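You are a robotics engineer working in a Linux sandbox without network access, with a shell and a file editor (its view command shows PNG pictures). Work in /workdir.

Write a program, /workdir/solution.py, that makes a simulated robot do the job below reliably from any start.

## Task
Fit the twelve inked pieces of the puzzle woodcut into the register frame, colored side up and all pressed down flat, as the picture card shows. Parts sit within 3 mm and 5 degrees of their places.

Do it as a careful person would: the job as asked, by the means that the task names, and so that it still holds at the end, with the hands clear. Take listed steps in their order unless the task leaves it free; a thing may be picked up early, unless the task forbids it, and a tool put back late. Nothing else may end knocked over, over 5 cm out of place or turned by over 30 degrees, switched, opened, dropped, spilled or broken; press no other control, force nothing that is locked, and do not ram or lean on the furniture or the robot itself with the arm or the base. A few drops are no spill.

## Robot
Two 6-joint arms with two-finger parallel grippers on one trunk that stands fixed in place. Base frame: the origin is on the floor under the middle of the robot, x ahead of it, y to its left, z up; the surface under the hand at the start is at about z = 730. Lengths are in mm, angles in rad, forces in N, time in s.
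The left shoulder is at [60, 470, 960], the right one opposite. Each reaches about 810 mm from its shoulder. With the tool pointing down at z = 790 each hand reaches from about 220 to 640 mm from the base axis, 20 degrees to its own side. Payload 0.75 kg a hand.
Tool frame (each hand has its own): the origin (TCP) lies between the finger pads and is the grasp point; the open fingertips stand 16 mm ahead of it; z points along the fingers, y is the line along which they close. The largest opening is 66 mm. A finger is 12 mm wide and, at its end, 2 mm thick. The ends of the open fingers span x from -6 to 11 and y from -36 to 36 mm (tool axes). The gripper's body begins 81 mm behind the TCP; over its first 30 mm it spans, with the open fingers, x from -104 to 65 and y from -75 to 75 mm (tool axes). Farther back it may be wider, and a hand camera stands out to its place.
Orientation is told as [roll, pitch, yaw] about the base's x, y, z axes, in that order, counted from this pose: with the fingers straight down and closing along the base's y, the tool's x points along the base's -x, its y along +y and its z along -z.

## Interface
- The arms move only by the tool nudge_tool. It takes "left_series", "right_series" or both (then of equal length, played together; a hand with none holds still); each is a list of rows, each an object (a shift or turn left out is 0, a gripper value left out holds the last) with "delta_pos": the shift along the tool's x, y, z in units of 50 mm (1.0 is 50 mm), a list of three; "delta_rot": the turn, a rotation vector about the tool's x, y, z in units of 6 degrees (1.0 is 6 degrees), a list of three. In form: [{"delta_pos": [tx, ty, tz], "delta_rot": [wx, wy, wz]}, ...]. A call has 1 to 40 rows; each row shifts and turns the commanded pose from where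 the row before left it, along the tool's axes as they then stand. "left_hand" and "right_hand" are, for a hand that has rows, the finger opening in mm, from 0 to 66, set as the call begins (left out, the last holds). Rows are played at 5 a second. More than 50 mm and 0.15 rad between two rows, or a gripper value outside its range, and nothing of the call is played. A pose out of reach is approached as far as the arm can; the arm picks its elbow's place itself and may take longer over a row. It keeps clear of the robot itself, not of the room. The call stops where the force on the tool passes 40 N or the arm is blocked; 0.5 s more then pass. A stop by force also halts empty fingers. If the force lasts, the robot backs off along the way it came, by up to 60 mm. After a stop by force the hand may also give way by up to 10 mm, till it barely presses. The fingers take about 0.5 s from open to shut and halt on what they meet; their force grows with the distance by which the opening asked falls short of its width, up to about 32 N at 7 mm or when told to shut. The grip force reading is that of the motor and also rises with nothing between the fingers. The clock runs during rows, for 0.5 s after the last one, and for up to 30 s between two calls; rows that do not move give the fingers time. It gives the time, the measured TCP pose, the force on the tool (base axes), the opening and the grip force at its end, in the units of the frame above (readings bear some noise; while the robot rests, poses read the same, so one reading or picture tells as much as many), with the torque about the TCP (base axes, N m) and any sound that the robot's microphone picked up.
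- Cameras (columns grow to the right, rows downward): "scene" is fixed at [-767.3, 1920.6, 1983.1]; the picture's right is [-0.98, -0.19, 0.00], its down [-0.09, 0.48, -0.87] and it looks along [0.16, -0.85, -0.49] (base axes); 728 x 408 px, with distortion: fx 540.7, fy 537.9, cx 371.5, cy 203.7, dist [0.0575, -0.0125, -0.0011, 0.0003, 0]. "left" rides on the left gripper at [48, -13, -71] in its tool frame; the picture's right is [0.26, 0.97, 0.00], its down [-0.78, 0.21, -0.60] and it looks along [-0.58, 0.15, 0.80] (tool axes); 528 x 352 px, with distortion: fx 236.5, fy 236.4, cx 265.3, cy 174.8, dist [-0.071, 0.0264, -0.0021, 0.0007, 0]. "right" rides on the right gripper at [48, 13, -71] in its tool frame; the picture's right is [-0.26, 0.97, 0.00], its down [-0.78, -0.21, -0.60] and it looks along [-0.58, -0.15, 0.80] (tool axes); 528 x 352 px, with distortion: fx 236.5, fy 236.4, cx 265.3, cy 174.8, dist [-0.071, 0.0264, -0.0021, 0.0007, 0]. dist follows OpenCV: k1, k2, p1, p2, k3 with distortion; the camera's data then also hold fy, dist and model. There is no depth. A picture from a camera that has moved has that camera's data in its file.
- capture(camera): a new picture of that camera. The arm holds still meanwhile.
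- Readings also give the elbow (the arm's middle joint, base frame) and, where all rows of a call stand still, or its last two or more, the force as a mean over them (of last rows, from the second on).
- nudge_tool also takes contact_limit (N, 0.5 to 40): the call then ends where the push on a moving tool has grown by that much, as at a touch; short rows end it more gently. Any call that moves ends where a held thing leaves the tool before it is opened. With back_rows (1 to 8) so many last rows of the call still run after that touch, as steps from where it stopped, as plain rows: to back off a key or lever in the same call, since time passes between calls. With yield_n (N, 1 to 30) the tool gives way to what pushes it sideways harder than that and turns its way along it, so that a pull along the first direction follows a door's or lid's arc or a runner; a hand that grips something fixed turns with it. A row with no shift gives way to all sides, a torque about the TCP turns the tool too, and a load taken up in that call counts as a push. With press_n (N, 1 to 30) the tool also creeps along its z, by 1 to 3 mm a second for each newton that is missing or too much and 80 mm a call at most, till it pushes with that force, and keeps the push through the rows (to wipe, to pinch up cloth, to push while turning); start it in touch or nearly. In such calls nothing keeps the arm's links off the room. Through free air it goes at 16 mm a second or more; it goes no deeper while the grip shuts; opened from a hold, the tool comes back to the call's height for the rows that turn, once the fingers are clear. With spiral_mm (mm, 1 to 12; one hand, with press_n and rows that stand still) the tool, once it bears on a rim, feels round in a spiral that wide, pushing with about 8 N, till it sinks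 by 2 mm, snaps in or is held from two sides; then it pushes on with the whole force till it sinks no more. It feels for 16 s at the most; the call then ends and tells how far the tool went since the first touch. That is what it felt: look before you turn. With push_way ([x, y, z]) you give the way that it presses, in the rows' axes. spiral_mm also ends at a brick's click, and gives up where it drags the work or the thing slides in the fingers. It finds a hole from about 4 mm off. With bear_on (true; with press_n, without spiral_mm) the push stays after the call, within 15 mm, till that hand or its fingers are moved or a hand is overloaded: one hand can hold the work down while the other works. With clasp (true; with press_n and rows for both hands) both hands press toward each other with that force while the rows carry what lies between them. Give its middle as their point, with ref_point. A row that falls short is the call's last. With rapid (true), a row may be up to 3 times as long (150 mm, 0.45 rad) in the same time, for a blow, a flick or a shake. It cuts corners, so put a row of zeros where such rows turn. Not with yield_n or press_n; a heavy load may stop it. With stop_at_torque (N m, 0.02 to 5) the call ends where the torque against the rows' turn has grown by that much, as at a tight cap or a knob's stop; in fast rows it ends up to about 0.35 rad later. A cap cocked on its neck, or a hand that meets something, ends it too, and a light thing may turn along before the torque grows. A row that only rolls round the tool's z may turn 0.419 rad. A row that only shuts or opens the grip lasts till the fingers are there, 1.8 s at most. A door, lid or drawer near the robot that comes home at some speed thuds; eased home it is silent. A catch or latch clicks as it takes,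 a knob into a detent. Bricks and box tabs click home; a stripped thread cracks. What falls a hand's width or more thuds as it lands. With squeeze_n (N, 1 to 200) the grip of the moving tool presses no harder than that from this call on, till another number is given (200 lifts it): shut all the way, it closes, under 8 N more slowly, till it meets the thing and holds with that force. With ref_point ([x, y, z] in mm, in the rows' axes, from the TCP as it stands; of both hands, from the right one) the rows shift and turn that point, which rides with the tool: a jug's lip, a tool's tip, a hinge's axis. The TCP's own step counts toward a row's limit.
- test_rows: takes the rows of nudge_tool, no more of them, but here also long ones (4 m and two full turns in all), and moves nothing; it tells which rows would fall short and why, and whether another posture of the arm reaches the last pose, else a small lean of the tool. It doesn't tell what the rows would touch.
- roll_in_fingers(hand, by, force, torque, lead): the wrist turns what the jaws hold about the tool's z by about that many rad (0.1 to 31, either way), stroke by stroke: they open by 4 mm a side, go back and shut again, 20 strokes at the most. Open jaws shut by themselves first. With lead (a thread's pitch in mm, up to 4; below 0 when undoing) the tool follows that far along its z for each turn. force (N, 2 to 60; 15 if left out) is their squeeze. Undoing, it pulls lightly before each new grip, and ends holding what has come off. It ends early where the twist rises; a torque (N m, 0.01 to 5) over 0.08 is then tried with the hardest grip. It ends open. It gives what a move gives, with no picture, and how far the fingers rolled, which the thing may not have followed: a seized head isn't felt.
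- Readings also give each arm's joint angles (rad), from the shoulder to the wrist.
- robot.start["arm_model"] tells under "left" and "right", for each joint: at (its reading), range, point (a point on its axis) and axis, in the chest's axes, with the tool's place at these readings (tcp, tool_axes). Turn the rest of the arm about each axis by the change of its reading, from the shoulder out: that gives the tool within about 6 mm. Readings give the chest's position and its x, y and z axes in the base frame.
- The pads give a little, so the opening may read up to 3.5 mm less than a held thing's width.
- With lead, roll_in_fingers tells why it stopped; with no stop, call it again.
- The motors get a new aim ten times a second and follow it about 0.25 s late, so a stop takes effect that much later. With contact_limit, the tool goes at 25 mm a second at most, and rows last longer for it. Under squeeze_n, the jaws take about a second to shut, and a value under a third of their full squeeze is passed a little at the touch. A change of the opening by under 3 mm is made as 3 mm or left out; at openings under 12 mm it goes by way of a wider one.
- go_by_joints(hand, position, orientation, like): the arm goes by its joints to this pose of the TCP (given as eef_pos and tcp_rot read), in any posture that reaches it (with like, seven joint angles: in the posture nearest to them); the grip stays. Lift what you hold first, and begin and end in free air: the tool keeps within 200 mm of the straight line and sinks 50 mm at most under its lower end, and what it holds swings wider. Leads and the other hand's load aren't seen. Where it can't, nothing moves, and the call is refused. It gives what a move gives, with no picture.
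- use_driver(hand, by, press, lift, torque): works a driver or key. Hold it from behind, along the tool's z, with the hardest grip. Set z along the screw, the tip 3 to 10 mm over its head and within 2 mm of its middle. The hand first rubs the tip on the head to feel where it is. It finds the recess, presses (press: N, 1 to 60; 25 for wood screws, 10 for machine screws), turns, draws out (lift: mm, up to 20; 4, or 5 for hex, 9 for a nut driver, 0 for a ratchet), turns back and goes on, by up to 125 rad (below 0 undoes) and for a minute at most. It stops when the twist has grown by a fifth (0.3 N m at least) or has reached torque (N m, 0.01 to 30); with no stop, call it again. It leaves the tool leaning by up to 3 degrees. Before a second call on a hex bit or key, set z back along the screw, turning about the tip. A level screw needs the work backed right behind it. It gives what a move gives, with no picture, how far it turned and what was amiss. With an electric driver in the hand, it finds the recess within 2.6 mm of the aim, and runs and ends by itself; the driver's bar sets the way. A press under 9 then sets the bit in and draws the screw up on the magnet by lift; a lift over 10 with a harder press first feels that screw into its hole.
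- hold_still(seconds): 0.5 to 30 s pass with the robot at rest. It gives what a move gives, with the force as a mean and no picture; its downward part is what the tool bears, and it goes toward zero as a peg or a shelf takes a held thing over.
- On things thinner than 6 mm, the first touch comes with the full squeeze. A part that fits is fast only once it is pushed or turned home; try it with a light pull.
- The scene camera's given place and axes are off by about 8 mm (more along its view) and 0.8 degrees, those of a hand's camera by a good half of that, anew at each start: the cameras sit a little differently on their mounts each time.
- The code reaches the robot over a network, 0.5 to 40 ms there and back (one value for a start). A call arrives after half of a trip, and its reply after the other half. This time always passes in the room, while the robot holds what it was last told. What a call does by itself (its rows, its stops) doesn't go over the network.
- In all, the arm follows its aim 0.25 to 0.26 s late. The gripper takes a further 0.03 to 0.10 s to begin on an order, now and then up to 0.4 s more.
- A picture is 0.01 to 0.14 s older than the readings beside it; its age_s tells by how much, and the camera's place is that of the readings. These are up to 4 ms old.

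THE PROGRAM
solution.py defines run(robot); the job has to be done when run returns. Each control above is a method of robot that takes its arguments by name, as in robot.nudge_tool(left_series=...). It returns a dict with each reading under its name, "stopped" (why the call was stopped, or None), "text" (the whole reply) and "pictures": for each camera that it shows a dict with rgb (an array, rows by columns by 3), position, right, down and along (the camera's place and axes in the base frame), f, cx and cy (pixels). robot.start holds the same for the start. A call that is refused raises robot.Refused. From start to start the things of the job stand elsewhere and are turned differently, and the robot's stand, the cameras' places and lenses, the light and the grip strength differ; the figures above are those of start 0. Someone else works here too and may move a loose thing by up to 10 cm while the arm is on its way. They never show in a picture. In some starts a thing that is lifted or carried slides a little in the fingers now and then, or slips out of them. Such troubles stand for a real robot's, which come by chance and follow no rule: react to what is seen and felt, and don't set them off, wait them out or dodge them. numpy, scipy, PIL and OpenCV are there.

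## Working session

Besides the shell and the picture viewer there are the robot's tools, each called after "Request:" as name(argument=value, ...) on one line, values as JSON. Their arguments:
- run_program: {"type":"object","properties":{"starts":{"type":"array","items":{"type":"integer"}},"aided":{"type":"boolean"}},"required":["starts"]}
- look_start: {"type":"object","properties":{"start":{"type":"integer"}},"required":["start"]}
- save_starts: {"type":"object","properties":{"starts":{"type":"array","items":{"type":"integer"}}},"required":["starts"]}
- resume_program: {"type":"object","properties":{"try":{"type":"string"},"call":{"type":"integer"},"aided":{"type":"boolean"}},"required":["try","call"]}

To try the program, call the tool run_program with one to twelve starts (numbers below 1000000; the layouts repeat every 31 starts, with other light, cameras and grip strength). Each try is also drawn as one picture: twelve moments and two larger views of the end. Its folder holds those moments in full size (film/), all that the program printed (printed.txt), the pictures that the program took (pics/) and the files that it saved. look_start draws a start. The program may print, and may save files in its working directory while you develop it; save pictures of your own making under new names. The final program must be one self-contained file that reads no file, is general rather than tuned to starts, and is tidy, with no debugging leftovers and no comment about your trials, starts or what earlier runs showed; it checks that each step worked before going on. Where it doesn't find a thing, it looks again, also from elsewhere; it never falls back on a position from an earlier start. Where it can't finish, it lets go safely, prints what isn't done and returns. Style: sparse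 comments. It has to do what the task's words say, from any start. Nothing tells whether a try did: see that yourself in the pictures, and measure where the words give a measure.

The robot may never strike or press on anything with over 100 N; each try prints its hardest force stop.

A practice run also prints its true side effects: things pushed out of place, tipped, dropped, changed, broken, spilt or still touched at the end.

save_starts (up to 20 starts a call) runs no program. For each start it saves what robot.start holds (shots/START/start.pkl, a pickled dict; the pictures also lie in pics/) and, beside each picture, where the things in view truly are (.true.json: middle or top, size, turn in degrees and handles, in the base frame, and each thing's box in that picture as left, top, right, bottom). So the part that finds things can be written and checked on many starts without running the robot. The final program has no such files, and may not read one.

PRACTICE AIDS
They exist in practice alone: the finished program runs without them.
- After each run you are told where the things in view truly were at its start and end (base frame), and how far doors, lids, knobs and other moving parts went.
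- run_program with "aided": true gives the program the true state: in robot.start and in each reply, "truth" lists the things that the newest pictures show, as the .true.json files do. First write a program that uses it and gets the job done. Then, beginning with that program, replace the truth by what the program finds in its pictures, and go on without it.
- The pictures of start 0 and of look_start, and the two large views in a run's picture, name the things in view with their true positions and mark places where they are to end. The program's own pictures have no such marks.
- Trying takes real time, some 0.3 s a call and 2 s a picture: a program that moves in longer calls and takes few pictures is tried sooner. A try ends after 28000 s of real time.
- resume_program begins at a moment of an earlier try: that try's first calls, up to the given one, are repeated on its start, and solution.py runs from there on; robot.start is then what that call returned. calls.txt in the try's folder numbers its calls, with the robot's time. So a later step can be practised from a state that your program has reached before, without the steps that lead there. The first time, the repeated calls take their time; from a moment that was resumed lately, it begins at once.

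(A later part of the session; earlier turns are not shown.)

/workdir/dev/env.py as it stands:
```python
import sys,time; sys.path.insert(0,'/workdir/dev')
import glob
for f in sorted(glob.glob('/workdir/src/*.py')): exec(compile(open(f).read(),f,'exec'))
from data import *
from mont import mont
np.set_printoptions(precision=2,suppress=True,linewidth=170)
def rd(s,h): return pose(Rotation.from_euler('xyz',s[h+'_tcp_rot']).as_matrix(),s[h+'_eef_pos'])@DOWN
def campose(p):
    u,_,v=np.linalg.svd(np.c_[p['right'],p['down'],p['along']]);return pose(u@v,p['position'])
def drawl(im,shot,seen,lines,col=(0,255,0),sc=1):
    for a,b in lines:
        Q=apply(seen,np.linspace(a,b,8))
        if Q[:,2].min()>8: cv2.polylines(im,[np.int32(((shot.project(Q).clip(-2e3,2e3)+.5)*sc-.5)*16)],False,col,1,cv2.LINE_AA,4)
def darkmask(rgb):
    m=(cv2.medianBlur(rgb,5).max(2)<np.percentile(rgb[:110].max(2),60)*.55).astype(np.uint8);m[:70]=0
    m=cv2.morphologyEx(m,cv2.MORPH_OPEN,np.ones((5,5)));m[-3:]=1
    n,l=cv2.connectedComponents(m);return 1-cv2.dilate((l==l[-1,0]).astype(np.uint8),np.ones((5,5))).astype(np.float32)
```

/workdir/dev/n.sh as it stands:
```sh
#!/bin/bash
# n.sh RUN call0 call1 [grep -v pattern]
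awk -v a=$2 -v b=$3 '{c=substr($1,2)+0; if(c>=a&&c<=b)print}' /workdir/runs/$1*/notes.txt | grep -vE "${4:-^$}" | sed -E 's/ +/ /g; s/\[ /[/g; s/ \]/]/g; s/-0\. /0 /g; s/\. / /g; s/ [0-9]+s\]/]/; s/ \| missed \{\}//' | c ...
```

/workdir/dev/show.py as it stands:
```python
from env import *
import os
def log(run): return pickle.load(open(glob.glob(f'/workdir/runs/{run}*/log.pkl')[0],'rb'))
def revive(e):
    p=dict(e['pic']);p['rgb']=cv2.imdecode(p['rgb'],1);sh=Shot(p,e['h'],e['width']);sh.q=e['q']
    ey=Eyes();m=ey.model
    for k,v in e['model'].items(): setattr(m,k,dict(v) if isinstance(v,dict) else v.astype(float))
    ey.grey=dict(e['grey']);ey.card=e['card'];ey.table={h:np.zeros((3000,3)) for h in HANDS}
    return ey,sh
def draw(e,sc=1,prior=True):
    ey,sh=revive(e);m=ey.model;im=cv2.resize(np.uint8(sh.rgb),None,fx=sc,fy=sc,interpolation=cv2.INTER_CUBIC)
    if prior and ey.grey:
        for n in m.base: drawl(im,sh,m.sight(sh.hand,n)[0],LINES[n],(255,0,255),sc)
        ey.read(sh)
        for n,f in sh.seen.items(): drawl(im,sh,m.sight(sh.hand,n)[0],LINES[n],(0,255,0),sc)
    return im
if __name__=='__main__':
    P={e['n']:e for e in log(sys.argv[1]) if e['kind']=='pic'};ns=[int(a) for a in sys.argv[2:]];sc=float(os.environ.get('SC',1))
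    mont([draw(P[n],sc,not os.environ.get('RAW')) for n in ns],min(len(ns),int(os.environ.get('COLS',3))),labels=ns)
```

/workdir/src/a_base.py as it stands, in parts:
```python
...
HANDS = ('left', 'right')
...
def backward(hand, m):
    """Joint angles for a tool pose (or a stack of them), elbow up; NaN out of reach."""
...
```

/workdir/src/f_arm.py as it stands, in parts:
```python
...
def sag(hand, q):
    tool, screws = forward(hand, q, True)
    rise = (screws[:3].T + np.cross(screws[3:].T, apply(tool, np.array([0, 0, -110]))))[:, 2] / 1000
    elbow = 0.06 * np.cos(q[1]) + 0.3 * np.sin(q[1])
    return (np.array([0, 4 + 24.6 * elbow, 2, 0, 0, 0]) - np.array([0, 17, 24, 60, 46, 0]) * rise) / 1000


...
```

Request:
run_program(starts=[3], aided=true)

```text
start 3: the program ran to its end; ended at 605 s after 422 calls; force stops 0; side effects: none; picture: runs/018_start3/film.png
truly, at the start (base frame, mm): grey woodcut piece middle [473.0, 137.0, 739.0], turned -139.0 degrees; blue woodcut piece middle [337.0, 325.0, 739.0], turned 87.0 degrees; teal woodcut piece middle [560.0, -59.0, 739.0], turned 159.0 degrees; green woodcut piece middle [376.0, -310.0, 739.0], turned -168.0 degrees; brown woodcut piece middle [405.0, -228.0, 739.0], turned 7.0 degrees; yellow woodcut piece middle [355.0, 172.0, 739.0], turned 80.0 degrees; white woodcut piece middle [433.0, -155.0, 739.0], turned 73.0 degrees; pink woodcut piece middle [490.0, -333.0, 739.0], turned -71.0 degrees; red woodcut piece middle [564.0, 93.0, 739.0], turned -168.0 degrees; black woodcut piece middle [309.0, -128.0, 739.0], turned 169.0 degrees; purple woodcut piece middle [248.0, 48.0, 739.0], turned -65.0 degrees; orange woodcut piece middle [466.0, 309.0, 739.0], turned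 -149.0 degrees; picture card middle [779.0, -55.0, 863.0], turned -96.0 degrees
truly, at the end (base frame, mm): grey woodcut piece middle [473.0, 137.0, 739.0], turned -139.0 degrees; blue woodcut piece middle [337.0, 325.0, 739.0], turned 87.0 degrees; teal woodcut piece middle [560.0, -59.0, 739.0], turned 159.0 degrees; green woodcut piece middle [376.0, -310.0, 739.0], turned -168.0 degrees; brown woodcut piece middle [405.0, -228.0, 739.0], turned 7.0 degrees; yellow woodcut piece middle [355.0, 172.0, 739.0], turned 80.0 degrees; white woodcut piece middle [433.0, -155.0, 739.0], turned 73.0 degrees; pink woodcut piece middle [490.0, -333.0, 739.0], turned -71.0 degrees; red woodcut piece middle [564.0, 93.0, 739.0], turned -168.0 degrees; black woodcut piece middle [309.0, -128.0, 739.0], turned 169.0 degrees; purple woodcut piece middle [248.0, 48.0, 739.0], turned -65.0 degrees; orange woodcut piece middle [466.0, 309.0, 739.0], turned -149.0 degrees; picture card middle [779.0, -55.0, 863.0], turned -96.0 degrees
q3 0.97
slide mean [ 0.1 -0.2 -0.2  1.1 -1.4  0.5] sd [0.73, 0.35, 0.92] [ 3.1  5.   3.7] want [ 18.  12. -32.]
joints mean [ 0.5 -0.2  0.5  2.1 -5.7  4. ] sd [0.26, 0.46, 0.36] [ 2.3  3.9  3.5] want [ 18.  11. -30.]
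joints+ mean [ 0.5 -0.5 -0.1  3.4 -6.3  3.7] sd [0.63, 0.27, 1.51] [ 2.3  3.9  4. ] want [ -2.  52. -72.]
lin3 + mean [ 0.2 -0.2 -1.5  3.7 -2.1 -1.1] sd [0.89, 0.51, 1.88] [ 2.6  3.9  3.7] want [ -3.  53. -71.]
lin3 - mean [-1.  -0.  -0.4 -2.   5.4 -1.6] sd [0.32, 0.52, 0.21] [ 1.4  2.6  2.7] want [ 39. -33.  13.]
lin1 + mean [ 0.1 -0.2 -0.9  3.2 -3.   1.1] sd [1.31, 0.56, 1.66] [ 2.   6.4  3.4] want [ -2.  53. -73.]
slide+ mean [ 0.2 -0.2 -0.8  4.4 -5.9  3.8] sd [0.19, 0.44, 0.85] [ 2.   3.9  4.2] want [ -2.  52. -71.]
q3 1.38
slide mean [ 0.5  0.2 -0.1  0.6 -0.8 -1.5] sd [0.62, 0.47, 0.6] [ 2.1  3.9  4.5] want [ 24.   6. -28.]
joints mean [ 0.7  0.1  0.1  1.3 -3.   0.9] sd [0.36, 0.3, 0.3] [ 1.8  3.7  3.6] want [ 22.  10. -31.]
joints+ mean [ 0.7 -0.3  0.1  1.3 -2.9  0.7] sd [0.32, 0.37, 0.36] [ 1.7  3.4  3.3] want [  7.  38. -67.]
lin3 + mean [ 1.  -0.4 -0.2  3.6 -6.3  3.1] sd [0.41, 0.65, 0.35] [ 2.   3.4  3. ] want [  7.  39. -69.]
lin3 - mean [-0.9 -0.  -1.   0.8  2.5 -1. ] sd [1.04, 0.32, 0.45] [ 2.3  4.1  2.5] want [ 37. -20.   5.]
lin1 + mean [ 0.9 -0.1 -0.9  4.6 -5.6  1.5] sd [0.53, 0.39, 1.18] [ 2.3  3.9  3.9] want [  8.  36. -67.]
slide+ mean [ 0.8  0.   0.   2.8 -5.5  3.6] sd [0.52, 0.61, 0.64] [ 1.6  3.2  2.8] want [  8.  35. -67.]
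```

```bash
cd /workdir/dev; cat > t_fit.py <<'EOF'
from show import *
np.set_printoptions(precision=2,suppress=True)
for run in sys.argv[1:]:
  LL=log(run)
  for h in HANDS:
    E=[e for e in LL if e['kind']=='play' and e['h']==h and e['free'] and len(e['path'])>1]
    if len(E)<30: continue
    res=np.array([(e['q']-backward(h,e['aim'])-sag(h,e['q']))*1e3 for e in E]);S=np.array([sag(h,e['q'])*1e3 for e in E])
    last=np.array([e['path'][-1]-e['path'][max(0,len(e['path'])-4)] for e in E]);want=np.array([e['path'][-1]-e['start'] for e in E])
    out=[]
    for j in range(6):
        m=(np.abs(want[:,j])>.03)&(last[:,j]*want[:,j]>0)&(np.abs(res[:,j])<40);w=np.sign(want[m,j]);s=S[m,j]
        A=np.c_[w*0+1,-w,s-(20 if j==1 else 7),-w*(s-(20 if j==1 else 7))] if j in(1,2) else np.c_[w*0+1,-w]
        x=np.linalg.lstsq(A,res[m,j],rcond=None)[0];out.append(f"j{j+1} {x} sd{(res[m,j]-A@x).std():.1f}")
    print(run,h,len(E),' '.join(out))
EOF
python t_fit.py 015_start3 015_start4 012_start3 | sed -E 's/ +/ /g'; cd ..; grep -E "\] +[A-Z]{4}" runs/015_start4/notes.txt | sed -E 's/ +/ /g; s/\[ /[/g; s/-0\. /0 /g; s/\. / /g' | cut -c1-120 | grep -v "SINK\|PRESS" | head -70
```

```text
015_start3 left 181 j1 [-0.02 2.48] sd2.0 j2 [ 3.73 15.98 0.24 0.74] sd3.0 j3 [-0.3 5.98 -0.38 0.04] sd5.3 j4 [-0.88 2.43] sd2.5 j5 [0.3 3.99] sd4.8 j6 [0.12 2.65] sd3.7
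015_start3 right 165 j1 [0.07 1.66] sd1.9 j2 [ 3.37 16.57 0.28 0.85] sd3.1 j3 [-2.11 5.47 1.33 0.54] sd5.3 j4 [-0.73 2.66] sd2.8 j5 [-0.02 2.13] sd4.8 j6 [0.56 2.84] sd3.9
015_start4 left 505 j1 [-0.48 2.95] sd2.6 j2 [ 5.2 16.44 0.53 0.84] sd4.9 j3 [ 1.31 7.52 -2.04 -0.42] sd6.7 j4 [0.23 2. ] sd2.6 j5 [0.69 2.54] sd5.6 j6 [-0.2 1.87] sd3.9
015_start4 right 680 j1 [-6.47 1.79] sd5.4 j2 [-4.82 15.68 1.49 0.56] sd11.4 j3 [-31.8 2.67 7.33 -0.07] sd12.7 j4 [3.75 3.8 ] sd5.1 j5 [12.86 -0.56] sd16.4 j6 [-13.77 1.23] sd9.0
012_start3 left 36 j1 [0.01 2.34] sd2.0 j2 [ 4.93 17. 0.37 0.7 ] sd2.8 j3 [ 1.56 8.8 -1.76 -0.76] sd2.9 j4 [1.46 1.7 ] sd3.2 j5 [0.53 4.09] sd3.5 j6 [-0.15 2.64] sd4.3
012_start3 right 54 j1 [0.3 1.79] sd1.7 j2 [ 2.63 15.74 0.31 0.64] sd2.4 j3 [-0.16 7.57 -0.21 -0.2 ] sd4.3 j4 [-2.47 1.9 ] sd4.2 j5 [0.18 2.88] sd3.7 j6 [-0.31 0.44] sd6.0
[44 p20 42s] SURVEY: missing []
[44 p20 42s] PLAN grey left g 9 cost 0.6 w 34.7 lean 0 at [337.4 48.4 730 0 0 60.2] stage None
[64 p26 95s] RELEASED grey off [-0.8 -0.6 0 0 0 -0.1] true [431 53 748.] yaw -90.0 tilt 0
[64 p26 95s] PLAN blue None
[64 p26 95s] DRAG blue [-13 -73.9 0 ] at [600.3 -56.2 730 0 0 99.8]
[76 p29 125s] PLAN blue right g 211 cost 3.5 w 23.7 lean -32 at [589.1 -107.7 730 0 0 100.2] stage [501.9 -194.2]
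[90 p33 149s] RELEASED blue at [501.5 -194.6 730 0 0 119.8] true [511 -190 739.] yaw 120.0 tilt 0
[90 p33 149s] PLAN blue right g 7 cost 1.4 w 23.2 lean -8 at [501.5 -194.6 730 0 0 119.8] stage None
[110 p39 187s] RELEASED blue off [-0.8 -0.6 0 0 0 -0.2] true [424 -10 748.] yaw -90.0 tilt 0
[110 p39 187s] PLAN teal right g 28 cost 0.0 w 49.2 lean -8 at [583.6 -209.8 730 0 0 93.4] stage None
[129 p45 217s] RELEASED teal off [0.3 -0.9 0 0 0 0 ] true [437 -72 748.] yaw -90.0 tilt 0
[129 p45 217s] PLAN green right g 65 cost 1.8 w 31.2 lean -28 at [342.2 -234.9 730 0 0 15.3] stage None
[137 p47 233s] TROUBLE stopped in row 17 (right hand): the held thing left the tool; the commanded pose is now the measu
[141 p48 237s] SPOT green False unknown true [442 -71 766.] yaw -68.0 tilt 0
[143 p49 242s] SPOT green True off [110.6 -15.4 20.8 4.7 0 22.1] true [442 -71 766.] yaw -68.0 tilt 0
[143 p49 242s] PLAN green left g 46 cost 1.5 w 31.2 lean -20 off [110.6 -15.4 20.8 4.7 0 22.1] stage None
[162 p55 276s] RELEASED green off [0.9 -0.1 0 0 0 0.5] true [458 39 748.] yaw -89.0 tilt 0
[164 p56 279s] PLAN brown right g 7 cost 1.0 w 31.2 lean -8 at [438.2 -355.2 730 0 0 -49.4] stage None
[183 p62 310s] RELEASED brown off [0.7 4.2 0.1 -3.8 -0.8 -1.9] true [452 -24 748.] yaw -92.0 tilt 0
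[183 p62 310s] DRAG brown [-6.9 0.6 0 ] off [0.7 4.2 0.1 -3.8 -0.8 -1.9]
[191 p64 320s] PLAN orange left g 6 cost 2.4 w 53.2 lean -12 at [328.9 355.9 730 0 0 -25.2] stage [322.3 65.5]
[206 p68 347s] RELEASED orange at [322.5 65.8 730 0 0 -0.5] true [329 69 739.] yaw 0.0 tilt 0
[206 p68 347s] PLAN orange right g 28 cost 2.3 w 53.2 lean -8 at [322.5 65.8 730 0 0 -0.5] stage None
[227 p74 392s] RELEASED orange off [0.8 0.7 0 0 0 0.2] true [521 -62 748.] yaw -90.0 tilt 0
[227 p74 392s] DRAG brown [-7.5 0.8 0 ] off [0.6 4 0 0 0 -2.2]
[235 p76 403s] DRAG teal [-3.7 1 0 ] off [0.8 0.3 0 0 0 0 ]
[243 p78 414s] DRAG orange [2.4 -2.3 0 ] off [0.8 0.7 0 0 0 0.1]
[251 p80 425s] PLAN yellow left g 9 cost 0.3 w 53.2 lean 0 at [533.1 183.5 730 0 0 -93.3] stage [322.1 25.6]
[271 p84 464s] RELEASED yellow at [322.2 24.8 730 0 0 -0.7] true [329 28 739.] yaw 0.0 tilt 0
[271 p84 464s] DRAG brown [-6.6 0.2 0 ] off [0.1 3.1 0 0 0 -2.2]
[279 p86 476s] DRAG teal [-3.9 0.4 0 ] off [0.4 0.4 0 0 0 0 ]
[287 p88 487s] DRAG orange [2.2 -2.9 0 ] off [0.3 0.7 0 0 0 0 ]
[295 p90 498s] PLAN yellow right g 29 cost 0.3 w 53.2 lean -4 at [322.5 24.8 730 0 0 -0.7] stage None
[342 p111 562s] TROUBLE it does not go in
[342 p111 562s] ASIDE yellow
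[348 p112 571s] RELEASED yellow at [482.9 -174.5 730 0 0 -90 ] true [492 -170 739.] yaw -89.0 tilt 0
[350 p113 574s] SPOT brown True off [1.6 8.3 -0.1 0 0 -2.3] true [455 -25 748.] yaw -92.0 tilt 0
[350 p113 574s] PLAN yellow right g 10 cost 0.4 w 53.2 lean 4 at [483 -174.4 730 0 0 -90 ] stage None
[396 p134 625s] TROUBLE it does not go in
[396 p134 625s] ASIDE yellow
[402 p135 634s] RELEASED yellow at [486.1 -174.4 730 0 0 -89.8] true [495 -169 739.] yaw -89.0 tilt 0
[402 p135 634s] DRAG brown [-9.9 1.9 0 ] off [1.6 8.5 0.1 0 0 -2.1]
[410 p137 646s] DRAG brown [-11.2 0.4 0 ] off [0.2 7.7 0 0 0 -2.2]
[418 p139 657s] DRAG orange [2.7 -3.7 0 ] off [-0.4 0.2 0 0 0 -0.1]
[426 p141 669s] DRAG teal [-3 0.2 0 ] off [0.2 -0.5 0 0 0 0.2]
[434 p143 680s] PLAN yellow right g 72 cost 0.6 w 53.2 lean 0 at [486.3 -174.4 729.9 0 -0.1 -89.9] stage None
[440 p144 694s] TROUBLE stopped in row 7 (right hand): the held thing left the tool; the commanded pose is now the measu
[444 p145 698s] SPOT yellow True at [449.5 -175.6 730 0 0 -43.5] true [458 -171 739.] yaw -43.0 tilt 0
[444 p145 698s] DRAG brown [-9.8 -3.8 0 ] off [-3.4 6.4 0 0 0 -2.8]
[452 p147 710s] DRAG teal [-3.5 -0.4 0 ] off [-0.1 0 0 0 0 0.2]
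[460 p149 721s] DRAG orange [1.9 -4 0 ] off [-0.6 0.7 0 0 0 0 ]
[468 p151 732s] PLAN yellow right g 52 cost 0.6 w 53.2 lean 4 at [449.2 -175.4 730 0 0 -43.3] stage None
[488 p157 762s] RELEASED yellow off [1 -0.8 0 0 0 0.1] true [486 -74 748.] yaw -90.0 tilt 0
[488 p157 762s] PLAN purple left g 106 cost 3.8 w 29.8 lean -32 at [375.5 230.2 730 0 0 -72.5] stage None
[495 p158 780s] TROUBLE stopped in row 7 (left hand): the held thing left the tool; the commanded pose is now the measur
[499 p159 786s] PLAN purple left g 63 cost 3.8 w 46.0 lean -36 at [374.1 256.2 730 0 0 -82.7] stage None
[519 p165 814s] RELEASED purple off [1 0.1 0 0 0 -0.3] true [524 8 748.] yaw -90.0 tilt 0
[519 p165 814s] DRAG green [-2.8 3 0 ] off [-0.1 -0.2 -0.1 0 0 -0.8]
[527 p167 825s] DRAG purple [3.3 -1.7 0 ] off [1.1 0.1 0 0 0 -0.3]
[535 p169 837s] PLAN black right g 28 cost 0.7 w 21.1 lean -8 at [330.2 -387.8 730 0 0 79.4] stage [323 -35.]
[550 p173 864s] RELEASED black at [324.1 -33.5 730 0 0 150.5] true [331 -30 739.] yaw 151.0 tilt 0
[550 p173 864s] DRAG green [-3 2.6 0 ] off [-0.4 -0.1 0 0 0 -1.3]
[558 p175 875s] PLAN black left g 26 cost 0.8 w 21.1 lean -16 at [324 -33.4 730 0 0 150.5] stage None
[580 p181 917s] RELEASED black off [0 0.3 0 0 0 -0.2] true [513 63 748.] yaw -90.0 tilt 0
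[582 p182 920s] DRAG brown [-5 -1.1 0 ] off [-0.8 1.5 0 0 0 -2.8]
[590 p184 931s] DRAG yellow [-0.6 -3 0 ] off [0.4 0.2 0.1 0 0 -1.3]
[598 p186 942s] DRAG orange [2.4 -2.1 0 ] off [0.9 0.7 0.1 0 0 0.5]
[608 p188 967s] DRAG purple [2.6 0.2 0 ] off [1.4 0.9 0 0 0 0.1]
[616 p190 978s] PLAN white right g 26 cost 0.2 w 41.2 lean -16 at [327.3 -113.2 730 0 0 76.5] stage None
[662 p211 1030s] TROUBLE it does not go in
```

```bash
cd /workdir; grep -m1 "left the tool" runs/015_start4/notes.txt | cut -c1-400; grep -E "\] +(TROUBLE|SPOT|ASIDE|RELEASED|!!)" runs/015_start4/notes.txt | awk '{c=substr($1,2)+0; if(c>660)print}' | sed -E 's/ +/ /g; s/\[ /[/g; s/-0\. /0 /g; s/\. / /g; s/ [0-9]+s\]/]/' | cut -c1-115 | awk '{k=$3$4$5$6; if(k!=p)print; p=k}' | head -42; dev/n.sh 015_start4 64 76 look;  dev/n.sh 015_start4 178 191 look
```

```text
[137 p47 233s] !! stopped in row 17 (right hand): the held thing left the tool; the commanded pose is now the measured one []
[662 p211] TROUBLE it does not go in
[662 p211] ASIDE white
[668 p212] RELEASED white at [323.3 -36.4 730 0 0 -90.1] true [331 -33 739.] yaw -90.0 tilt 0
[704 p221] !! None ["right hand out of reach, approached as far as the arm can: row 2 (row 2: the arm would meet th
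[708 p221] TROUBLE the fingers do not get down
[747 p231] !! None ["right hand out of reach, approached as far as the arm can: row 3 (row 3: the arm would meet th
[751 p231] TROUBLE the fingers do not get down
[834 p261] TROUBLE it does not go in
[834 p261] ASIDE white
[840 p262] RELEASED white at [499.6 -195.4 730 0 0 -89.4] true [511 -187 739.] yaw -89.0 tilt 0
[882 p272] TROUBLE the fingers do not get down
[885 p273] SPOT white False unknown true [519 -191 829.] yaw -105.0 tilt 15
[940 p300] TROUBLE it is not to be seen
[1002 p330] TROUBLE there is no way to take it
[1017 p334] RELEASED red at [541.9 141.8 730 0 0 178.1] true [549 151 739.] yaw 179.0 tilt 0
[1039 p340] RELEASED red off [0.6 -1.2 0 0 0 -0.2] true [505 45 748.] yaw -90.0 tilt 0
[1083 p350] TROUBLE the fingers do not get down
[1086 p351] SPOT pink False unknown true [538 -337 835.] yaw 43.0 tilt 27
[1141 p378] TROUBLE it is not to be seen
[1690 p630] SPOT orange False unknown true [521 -61 748.] yaw -90.0 tilt 0
[1745 p657] TROUBLE it is not to be seen
[64 p26] RELEASED grey off [-0.8 -0.6 0 0 0 -0.1] true [431 53 748.] yaw -90.0 tilt 0
[64 p26] entry blue [1.2 2.3 0.] gap 3.2
[64 p26] PLAN blue None
[64 p26] DRAG blue [-13 -73.9 0.] at [600.3 -56.2 730 0 0 99.8]
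[65 p26] travel left err [1.7 -0.4 2.1] q [0.14, -0.33, 2.24, 0.03, 1.21, 0.08]
[66 p26] travel right err [1.1 0 1.3] q [0.63, 1.04, 0.86, 0.17, 0.63, -0.19]
[68 p27] slide by [-0.3 0.8 -24.9] err [1.4 0 2.2] F [-5.4, -4.7, 1.3]
[69 p27] slide C by [-1.4 0 -16.2] err [4.4 2.4 11.4] F [-7.5, -6.1, 8.8]
[70 p27] slide C by [-17.4 -76.3 -11.4] err [-0.7 12.8 11.9] F [6.6, 5.8, 3.5]
[71 p27] slide by [0 0 32.] err [-3.5 -3 -6.2] F [3.2, 2.5, -3.6]
[72 p27] slide by [0 0 11.] err [0.3 -0.1 -1.5] F [3.4, 2.0, -3.9]
[73 p27] travel right err [-0.3 -1.4 0.5] q [0.55, 0.81, 1.04, 0.12, 0.96, -0.23]
[74 p28] located blue at [589.3 -107.6 730 0 0 100.2] true [598 -103 739.] yaw 100.0 tilt 0
[75 p28] travel right err [-1.4 -1.2 -4.4] q [0.95, 0.8, 1.04, 0.08, 0.97, -0.07]
[76 p29] located grey off [-0.8 -0.6 0 0 0 -0.1] true [431 53 748.] yaw -90.0 tilt 0
[76 p29] entry blue [1.2 2.2 0.] gap 3.2
[76 p29] PLAN blue right g 211 cost 3.5 w 23.7 lean -32 at [589.1 -107.7 730 0 0 100.2] stage [501.9 -194.2]
[178 p60] slide C by [0.3 0 -5.6] err [0.6 -0.3 0.3] F [-3.6, -3.1, 0.3]
[179 p61] hold brown change [0 0 0.3 0.1 0.3 -0.] off [1.2 6.7 8.8 0.3 0.3 -0.3] true [453 -24 757.] yaw -90.0 tilt 1
[179 p61] SINK brown 8.263808849943075
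[180 p61] slide C by [-9 1.4 -0.6] err [2.5 -1.1 -0.6] F [8.5, 7.3, -2.1]
[181 p61] grip 41.9 -> 41.9 0.1
[182 p61] slide by [0 0 38.] err [-2.4 -1.9 -3.] F [1.2, 1.9, -3.8]
[183 p62] RELEASED brown off [0.7 4.2 0.1 -3.8 -0.8 -1.9] true [452 -24 748.] yaw -92.0 tilt 0
[183 p62] DRAG brown [-6.9 0.6 0.] off [0.7 4.2 0.1 -3.8 -0.8 -1.9]
[184 p62] travel right err [-2 -2.1 -0.7] q [0.79, 0.92, 0.95, 0.15, 1.11, 2.37]
[186 p63] slide by [2.3 2.6 -23.] err [0.3 0.9 1.2] F [-3.3, -3.6, 1.6]
[187 p63] slide C by [-0.3 -0.9 -15.2] err [0.9 1.2 6.7] F [-4.6, -4.6, 7.2]
[188 p63] slide C by [-7.8 -0.6 -7.1] err [5.6 0.5 7.6] F [6.9, 6.9, 0.6]
[189 p63] slide by [0 0 32.] err [-0.4 -0.1 -3.5] F [0.4, 0.7, -4.2]
[190 p63] travel right err [-0.8 1.1 -1.1] q [0.8, 0.81, 0.98, 0.15, 1.19, 2.37]
[191 p64] located brown off [0.5 3.9 0 0 0 -2.1] true [450 -23 748.] yaw -92.0 tilt 0
[191 p64] PLAN orange left g 6 cost 2.4 w 53.2 lean -12 at [328.9 355.9 730 0 0 -25.2] stage [322.3 65.5]
```

```bash
cd /workdir; wc -l src/*; cat dev/build.sh; cat dev/hook.py; cat src/a_base.py
```

```text
  208 src/a_base.py
  147 src/b_edges.py
  160 src/b_find.py
  148 src/c_model.py
  246 src/d_eyes.py
  151 src/e_plan.py
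  172 src/f_arm.py
  143 src/g_job.py
  389 src/h_job.py
 1764 total
#!/bin/bash
# usage: build.sh [final | extra hook files...]
cd /workdir
if [ "$1" = final ]; then cat src/*.py > solution.py; else cat src/*.py dev/hook.py "$@" > solution.py; fi
python -m py_compile solution.py && wc -l solution.py; rm -rf __pycache__


# ---- development hooks (not in the final file)
import pickle, time, traceback, copy
np.set_printoptions(precision=1, suppress=True, linewidth=170, sign=" ")
LOG = []; TRUTH = {}; DEV = dict(pics=0, calls=0, clock=0)
class Tap:
    def __init__(s, r): s.r = r; s.start = r.start; s.Refused = r.Refused
    def __getattr__(s, k):
        f = getattr(s.r, k)
        def g(**a):
            out = f(**a); DEV['calls'] += 1
            DEV['clock'] = out.get('clock', DEV['clock'])
            DEV['truth'] = {t['name'].split()[0]: t for t in out.get('truth') or []}
            if k == 'capture': DEV['pic'] = out['pictures'][a['camera']]; DEV['pics'] += 1; TRUTH.update(DEV['truth'])
            else:
                DEV['reply'] = {x: y for x, y in out.items() if x not in ('truth', 'pictures')}
                if out['stopped'] or 'reach' in out['text']: say('!!', out['stopped'], [l for l in out['text'].split('\n') if 'reach' in l])
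            return out
        return g
def say(*a):
    with open('notes.txt', 'a') as f: print(f"[{DEV['calls']} p{DEV['pics']} {DEV['clock']:.0f}s]", *a, file=f)
def wrap_method(cls, name, after=None, before=None):
    f = getattr(cls, name)
    def g(self, *a, **k):
        pre = before(self, *a, **k) if before else None
        out = f(self, *a, **k)
        if after: after(self, out, pre, *a, **k)
        return out
    setattr(cls, name, g)
def six(m): return np.r_[m[:3, 3], twist(m)[3:] / DEG]
def _shot(arm, shot, pre):
    p = dict(DEV['pic']); p['rgb'] = cv2.imencode('.png', p['rgb'], [cv2.IMWRITE_PNG_COMPRESSION, 1])[1]
    m = arm.model
    LOG.append(dict(kind='pic', n=DEV['pics'], call=DEV['calls'], h=arm.hand, pic=p, q=arm.q, width=arm.width, truth=DEV['truth'],
                    model=dict(x=m.x.copy(), cov=m.cov.astype(np.float32), q=dict(m.q), base=dict(m.base), holder=dict(m.holder), mount=m.mount),
                    grey=dict(DEV['job'].eyes.grey), card=DEV['job'].eyes.card))
wrap_method(Arm, 'shoot', _shot)
def _play(arm, out, pre, path, free=True):
    LOG.append(dict(kind='play', call=DEV['calls'], h=arm.hand, start=pre[0], lead=pre[1], path=np.array(path), free=free, aim=arm.aim, q=arm.q, s=DEV['reply']))
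wrap_method(Arm, 'play', _play, lambda arm, *a, **k: (arm.q, arm.lead.copy()))
wrap_method(Arm, 'slide', lambda arm, out, pre, tool, free=True, *a, **k: say('    slide', '' if free else 'C', 'by', apply(tool, TIP) - pre, 'err', arm.error(tool), 'F', DEV['reply'][arm.hand + '_ft_force']), lambda arm, *a, **k: apply(arm.tool(), TIP))
wrap_method(Arm, 'travel', lambda arm, out, pre, tool, *a: say('    travel', arm.hand, 'err', arm.error(tool), 'q', arm.q.round(2).tolist()))
wrap_method(Arm, 'grip', lambda arm, out, pre, o: say('    grip', round(o, 1), '->', arm.width, DEV['reply'][arm.hand + '_grip_force']))
def _look(job, shot, pre):
    LOG[-1]['after'] = {n: job.model.where(n) for n in job.model.base}
    say('  look', shot.hand, 'seen', ' '.join(shot.seen), '| missed', {n: round(float(v), 2) for n, v in shot.missed.items()})
wrap_method(Job, 'look', _look)
def tr(n):
    t = DEV['truth'].get(n)
    return '' if not t else f"true {np.array(t['centre'])} yaw {t['yaw']} tilt {t.get('tilt')}"
def at(job, n):
    if n not in job.model.base: return 'unknown'
    return f"off {six(job.offset(n))}" if job.on_frame(n) else f"at {six(job.model.where(n))}"
wrap_method(Job, 'check_hold', lambda job, out, pre, name: say('  hold', name, 'change', six(inverse(pre) @ job.model.where(name)), at(job, name), tr(name)), lambda job, name: job.model.where(name))
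for _k in ('refit', 'find_tipped'): wrap_method(Eyes, _k, lambda e, out, pre, shot, name, *a, _k=_k: say('  ' + _k, name, out))
wrap_method(Job, 'entry', lambda job, out, pre, name: say('  entry', name, six(inverse(job.home(name)) @ out[0])[[0, 1, 5]], 'gap', round(float(out[1]), 2)))
def _plan(job, out, pre, name, *a):
    if out is None: return say('PLAN', name, None)
    h, g, st = out[:3]; G = job.grasps[name]
    say('PLAN', name, h, 'g', g, 'cost', G.cost[g].round(1), 'w', G.width[g].round(1), 'lean', round(LEANS[g % len(LEANS)] / DEG), at(job, name), 'stage', None if st is None else st[:2, 3])
wrap_method(Job, 'plan', _plan)
wrap_method(Job, 'release', lambda job, out, pre, name, *a: say('  RELEASED', name, at(job, name), 'unsure' * (name in job.unsure), tr(name)))
wrap_method(Job, 'sink', lambda job, out, pre, name, *a: say('  SINK', name, out))
wrap_method(Job, 'spot', lambda job, out, pre, shot, name, *a: say('  SPOT', name, out, at(job, name), tr(name)))
wrap_method(Job, 'check_place', lambda job, out, pre, name: say('  place' if out else '  MOVED', name, at(job, name), tr(name)))
wrap_method(Job, 'locate', lambda job, out, pre, name: say('  located', name, at(job, name), tr(name)))
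wrap_method(Job, 'drag', None, lambda job, name, move: say('DRAG' if move.any() else 'PRESS', name, move, at(job, name)))
wrap_method(Job, 'put_aside', None, lambda job, name: say('ASIDE', name))
wrap_method(Job, 'survey', lambda job, *a: say('SURVEY: missing', [n for n in BODIES if n not in job.model.base]))
Trouble.__init__ = lambda s, m: say('TROUBLE', m)
_init = Job.__init__
def _job_init(self, robot): DEV['job'] = self; _init(self, robot)
Job.__init__ = _job_init
_run = run
def run(robot):
    t0 = time.process_time()
    try:
        _run(Tap(robot))
    except Exception:
        print(traceback.format_exc()[-700:]); say(traceback.format_exc())
    job = DEV['job']
    if 'frame' in job.model.base:
        for n in PIECES:
            if n in job.model.base: say('end', n, at(job, n))
    ev = [l.split('] ')[1].split()[0] for l in open('notes.txt') if '] ' in l and l.startswith('[')]
    print({k: v for k, v in Counter(ev).items() if k.isupper()}, 'inside', sum(map(job.inside, PIECES)))
    print('clock', DEV['clock'], 'calls', DEV['calls'], 'pics', DEV['pics'], 'cpu', round(time.process_time() - t0))
    pickle.dump(LOG, open('log.pkl', 'wb'))
"""Fits the twelve pieces of the puzzle woodcut into the register frame.

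The hand cameras find the frame and the pieces by their edges, and the same
pictures calibrate the arms. Lengths are in mm, angles in rad.
"""
from collections import Counter
from itertools import product

import cv2
import numpy as np
from scipy.ndimage import minimum_filter1d
from scipy.spatial.transform import Rotation

DEG = np.pi / 180


# ---------------------------------------------------------------- poses

def pose(rotation=np.eye(3), position=(0, 0, 0)):
    m = np.eye(4)
    m[:3, :3], m[:3, 3] = rotation, position
    return m


def shift(x=0, y=0, z=0):
    return pose(position=(x, y, z))


def turn(axis, angle):
    m = np.eye(4)
    i, j = (axis + 1) % 3, (axis + 2) % 3
    m[i, i] = m[j, j] = np.cos(angle)
    m[j, i] = np.sin(angle)
    m[i, j] = -m[j, i]
    return m


def flat(x, y, yaw, z=0):
    return shift(x, y, z) @ turn(2, yaw)


def inverse(m):
    return pose(m[:3, :3].T, -m[:3, :3].T @ m[:3, 3])


def apply(m, points):
    return points @ m[:3, :3].T + m[:3, 3]


def motion(v):
    return pose(cv2.Rodrigues(np.array(v[3:], float))[0], v[:3])


def twist(m):
    return np.r_[m[:3, 3], Rotation.from_matrix(m[:3, :3]).as_rotvec()]


def adjoint(m):
    a = np.zeros((6, 6))
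    a[:3, :3] = a[3:, 3:] = m[:3, :3]
    a[:3, 3:] = np.cross(m[:3, 3], m[:3, :3].T).T
    return a


def yaw_of(m):
    return np.arctan2(m[1, 0], m[0, 0])


def tilt_of(m):
    return np.arccos(np.clip(m[2, 2], -1, 1))


def wrap(angle):
    return (angle + np.pi) % (2 * np.pi) - np.pi


def spread(xy, z, tilt, yaw):
    return np.diag(np.square([xy, xy, z, tilt * DEG, tilt * DEG, yaw * DEG]))


# ---------------------------------------------------------------- outlines

def normals(outline):
    """Outward unit normals of a counter-clockwise outline's edges."""
    t = np.roll(outline, -1, 0) - outline
    return np.c_[t[:, 1], -t[:, 0]] / np.linalg.norm(t, axis=1)[:, None]


def grown(outline, by):
    n = normals(outline)
    m = np.roll(n, 1, 0)
    return outline + by * (n + m) / (1 + (n * m).sum(1))[:, None]


def distance(outline, points):
    """Signed distance of points from an outline, negative inside."""
    t = np.roll(outline, -1, 0) - outline
    d = points[..., None, :2] - outline
    s = np.clip((d * t).sum(-1) / (t * t).sum(-1), 0, 1)
    gap = np.sqrt(np.square(d - s[..., None] * t).sum(-1).min(-1))
    spans = (d[..., 1] < 0) != (d[..., 1] < t[:, 1])
    left = (t[:, 0] * d[..., 1] - t[:, 1] * d[..., 0]) * t[:, 1] > 0
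    return np.where((spans & left).sum(-1) % 2, -gap, gap)


def rim(outline, step):
    return np.concatenate([
        np.linspace(a, b, int(np.linalg.norm(b - a) / step) + 1, endpoint=False)
        for a, b in zip(outline, np.roll(outline, -1, 0))])


def grid(xs, ys):
    return np.stack(np.meshgrid(xs, ys), -1)


def lifted(points, z):
    return np.concatenate([points, np.full(points.shape[:-1] + (1,), float(z))], -1)


def rectangle(a, b):
    return np.array([[-a, -b], [a, -b], [a, b], [-a, b]], float)


# ---------------------------------------------------------------- the puzzle

TABLE = 730.0
THICK = 18.0
RAIL = 17.8
FLOOR = 9.0
INNER = rectangle(90.4, 67.9)
OUTER = rectangle(110.0, 87.5)

# The block as the picture card shows it: x to the right, y up, 180 x 135.
DRAWING = {
    'grey': [(0, 0), (56, 0), (52, 20), (32, 34), (0, 38)],
    'blue': [(56, 0), (130, 0), (124, 24), (102, 18), (80, 24), (52, 20)],
    'teal': [(130, 0), (180, 0), (180, 50), (138, 50), (124, 24)],
    'green': [(0, 38), (32, 34), (52, 20), (80, 24), (68, 50), (50, 66), (18, 66), (0, 72)],
    'brown': [(80, 24), (102, 18), (124, 24), (138, 50), (68, 50)],
    'yellow': [(126, 50), (180, 50), (180, 80), (170, 93), (153, 99), (136, 93), (126, 80)],
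    'white': [(84, 50), (126, 50), (126, 104), (102, 114), (84, 88)],
    'pink': [(50, 66), (68, 50), (84, 50), (84, 88), (68, 104), (46, 110)],
    'red': [(18, 66), (50, 66), (46, 110), (34, 122), (22, 110)],
    'black': [(0, 72), (18, 66), (22, 110), (34, 122), (34, 135), (0, 135)],
    'purple': [(34, 135), (34, 122), (46, 110), (68, 104), (84, 88), (102, 114), (108, 135)],
    'orange': [(108, 135), (102, 114), (126, 104), (126, 80), (136, 93), (153, 99), (170, 93),
               (180, 80), (180, 135)],
}
OUTLINE, HOME = {}, {}
for _name, _corners in DRAWING.items():
    _cut = grown(np.array(_corners, float), -0.4)
    _middle = (_cut.min(0) + _cut.max(0)) / 2
    OUTLINE[_name], HOME[_name] = _cut - _middle, _middle - (90, 67.5)
PIECES = list(DRAWING)


def borders(name):
    """For each neighbour, outward normal times length of the shared border."""
    points = rim(np.array(DRAWING[name], float), 1)
    steps, out = np.roll(points, -1, 0) - points, normals(points)
    facing = {n: distance(np.array(DRAWING[n], float), points + steps / 2 + out) < 0 for n in PIECES if n != name}
    return {n: np.linalg.norm(steps[f], axis=1) @ out[f] for n, f in facing.items() if f.sum() > 3}


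BORDERS = {n: borders(n) for n in PIECES}


# ---------------------------------------------------------------- the arms

HANDS = ('left', 'right')
SIDE = {'left': 1, 'right': -1}
SHOULDER = {h: np.array([60.0, 470.0 * SIDE[h], 960.0]) for h in HANDS}
SIGNS = {'left': np.array([-1, 1, 1, -1, 1, -1]), 'right': np.ones(6)}
AXES = (2, 1, 1, 2, 1, 2)
LINKS = ((0, 0, 0), (60, 0, 300), (0, 0, 300), (0, 0, 0), (0, 0, 0), (0, 0, 199.8))
LOWEST = np.array([-3.054, -1.815, 0.035, -3.054, -1.833, -3.054])
HIGHEST = np.array([3.054, 1.222, 3.107, 3.054, 2.199, 3.054])
DOWN = pose(np.diag([-1.0, 1.0, -1.0]))


def forward(hand, q, with_axes=False):
    m = pose(position=SHOULDER[hand])
    screws = []
    for axis, link, angle, sign in zip(AXES, LINKS, q, SIGNS[hand]):
        if with_axes:
            screws.append(sign * np.r_[np.cross(m[:3, 3], m[:3, axis]), m[:3, axis]])
        m = m @ turn(axis, sign * angle) @ shift(*link)
    return (m, np.array(screws).T) if with_axes else m


def backward(hand, m):
    """Joint angles for a tool pose (or a stack of them), elbow up; NaN out of reach."""
    w = m[..., :3, 3] - m[..., :3, 2] * LINKS[5][2] - SHOULDER[hand]
    upper, fore, crook = np.hypot(60, 300), 300, np.arctan2(60, 300)
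    c = ((w * w).sum(-1) - upper ** 2 - fore ** 2) / (2 * upper * fore)
    bend = np.arccos(np.where(np.abs(c) <= 1, c, np.nan))
    q1 = np.arctan2(w[..., 1], w[..., 0])
    q2 = (np.arctan2(np.hypot(w[..., 0], w[..., 1]), w[..., 2]) - crook
          - np.arctan2(fore * np.sin(bend), upper + fore * np.cos(bend)))
    q3 = bend + crook
    c1, s1, c2, s2 = np.cos(q1), np.sin(q1), np.cos(q2 + q3), np.sin(q2 + q3)
    forearm = np.stack([np.stack([c1 * c2, s1 * c2, -s2], -1),
                        np.stack([-s1, c1, 0 * c1], -1),
                        np.stack([c1 * s2, s1 * s2, c2], -1)], -2)
    r = forearm @ m[..., :3, :3]
    wrist = (np.arctan2(r[..., 1, 2], r[..., 0, 2]), np.arccos(np.clip(r[..., 2, 2], -1, 1)),
             np.arctan2(r[..., 2, 1], -r[..., 2, 0]))
    return np.stack((q1, q2, q3) + wrist, -1) * SIGNS[hand]
```

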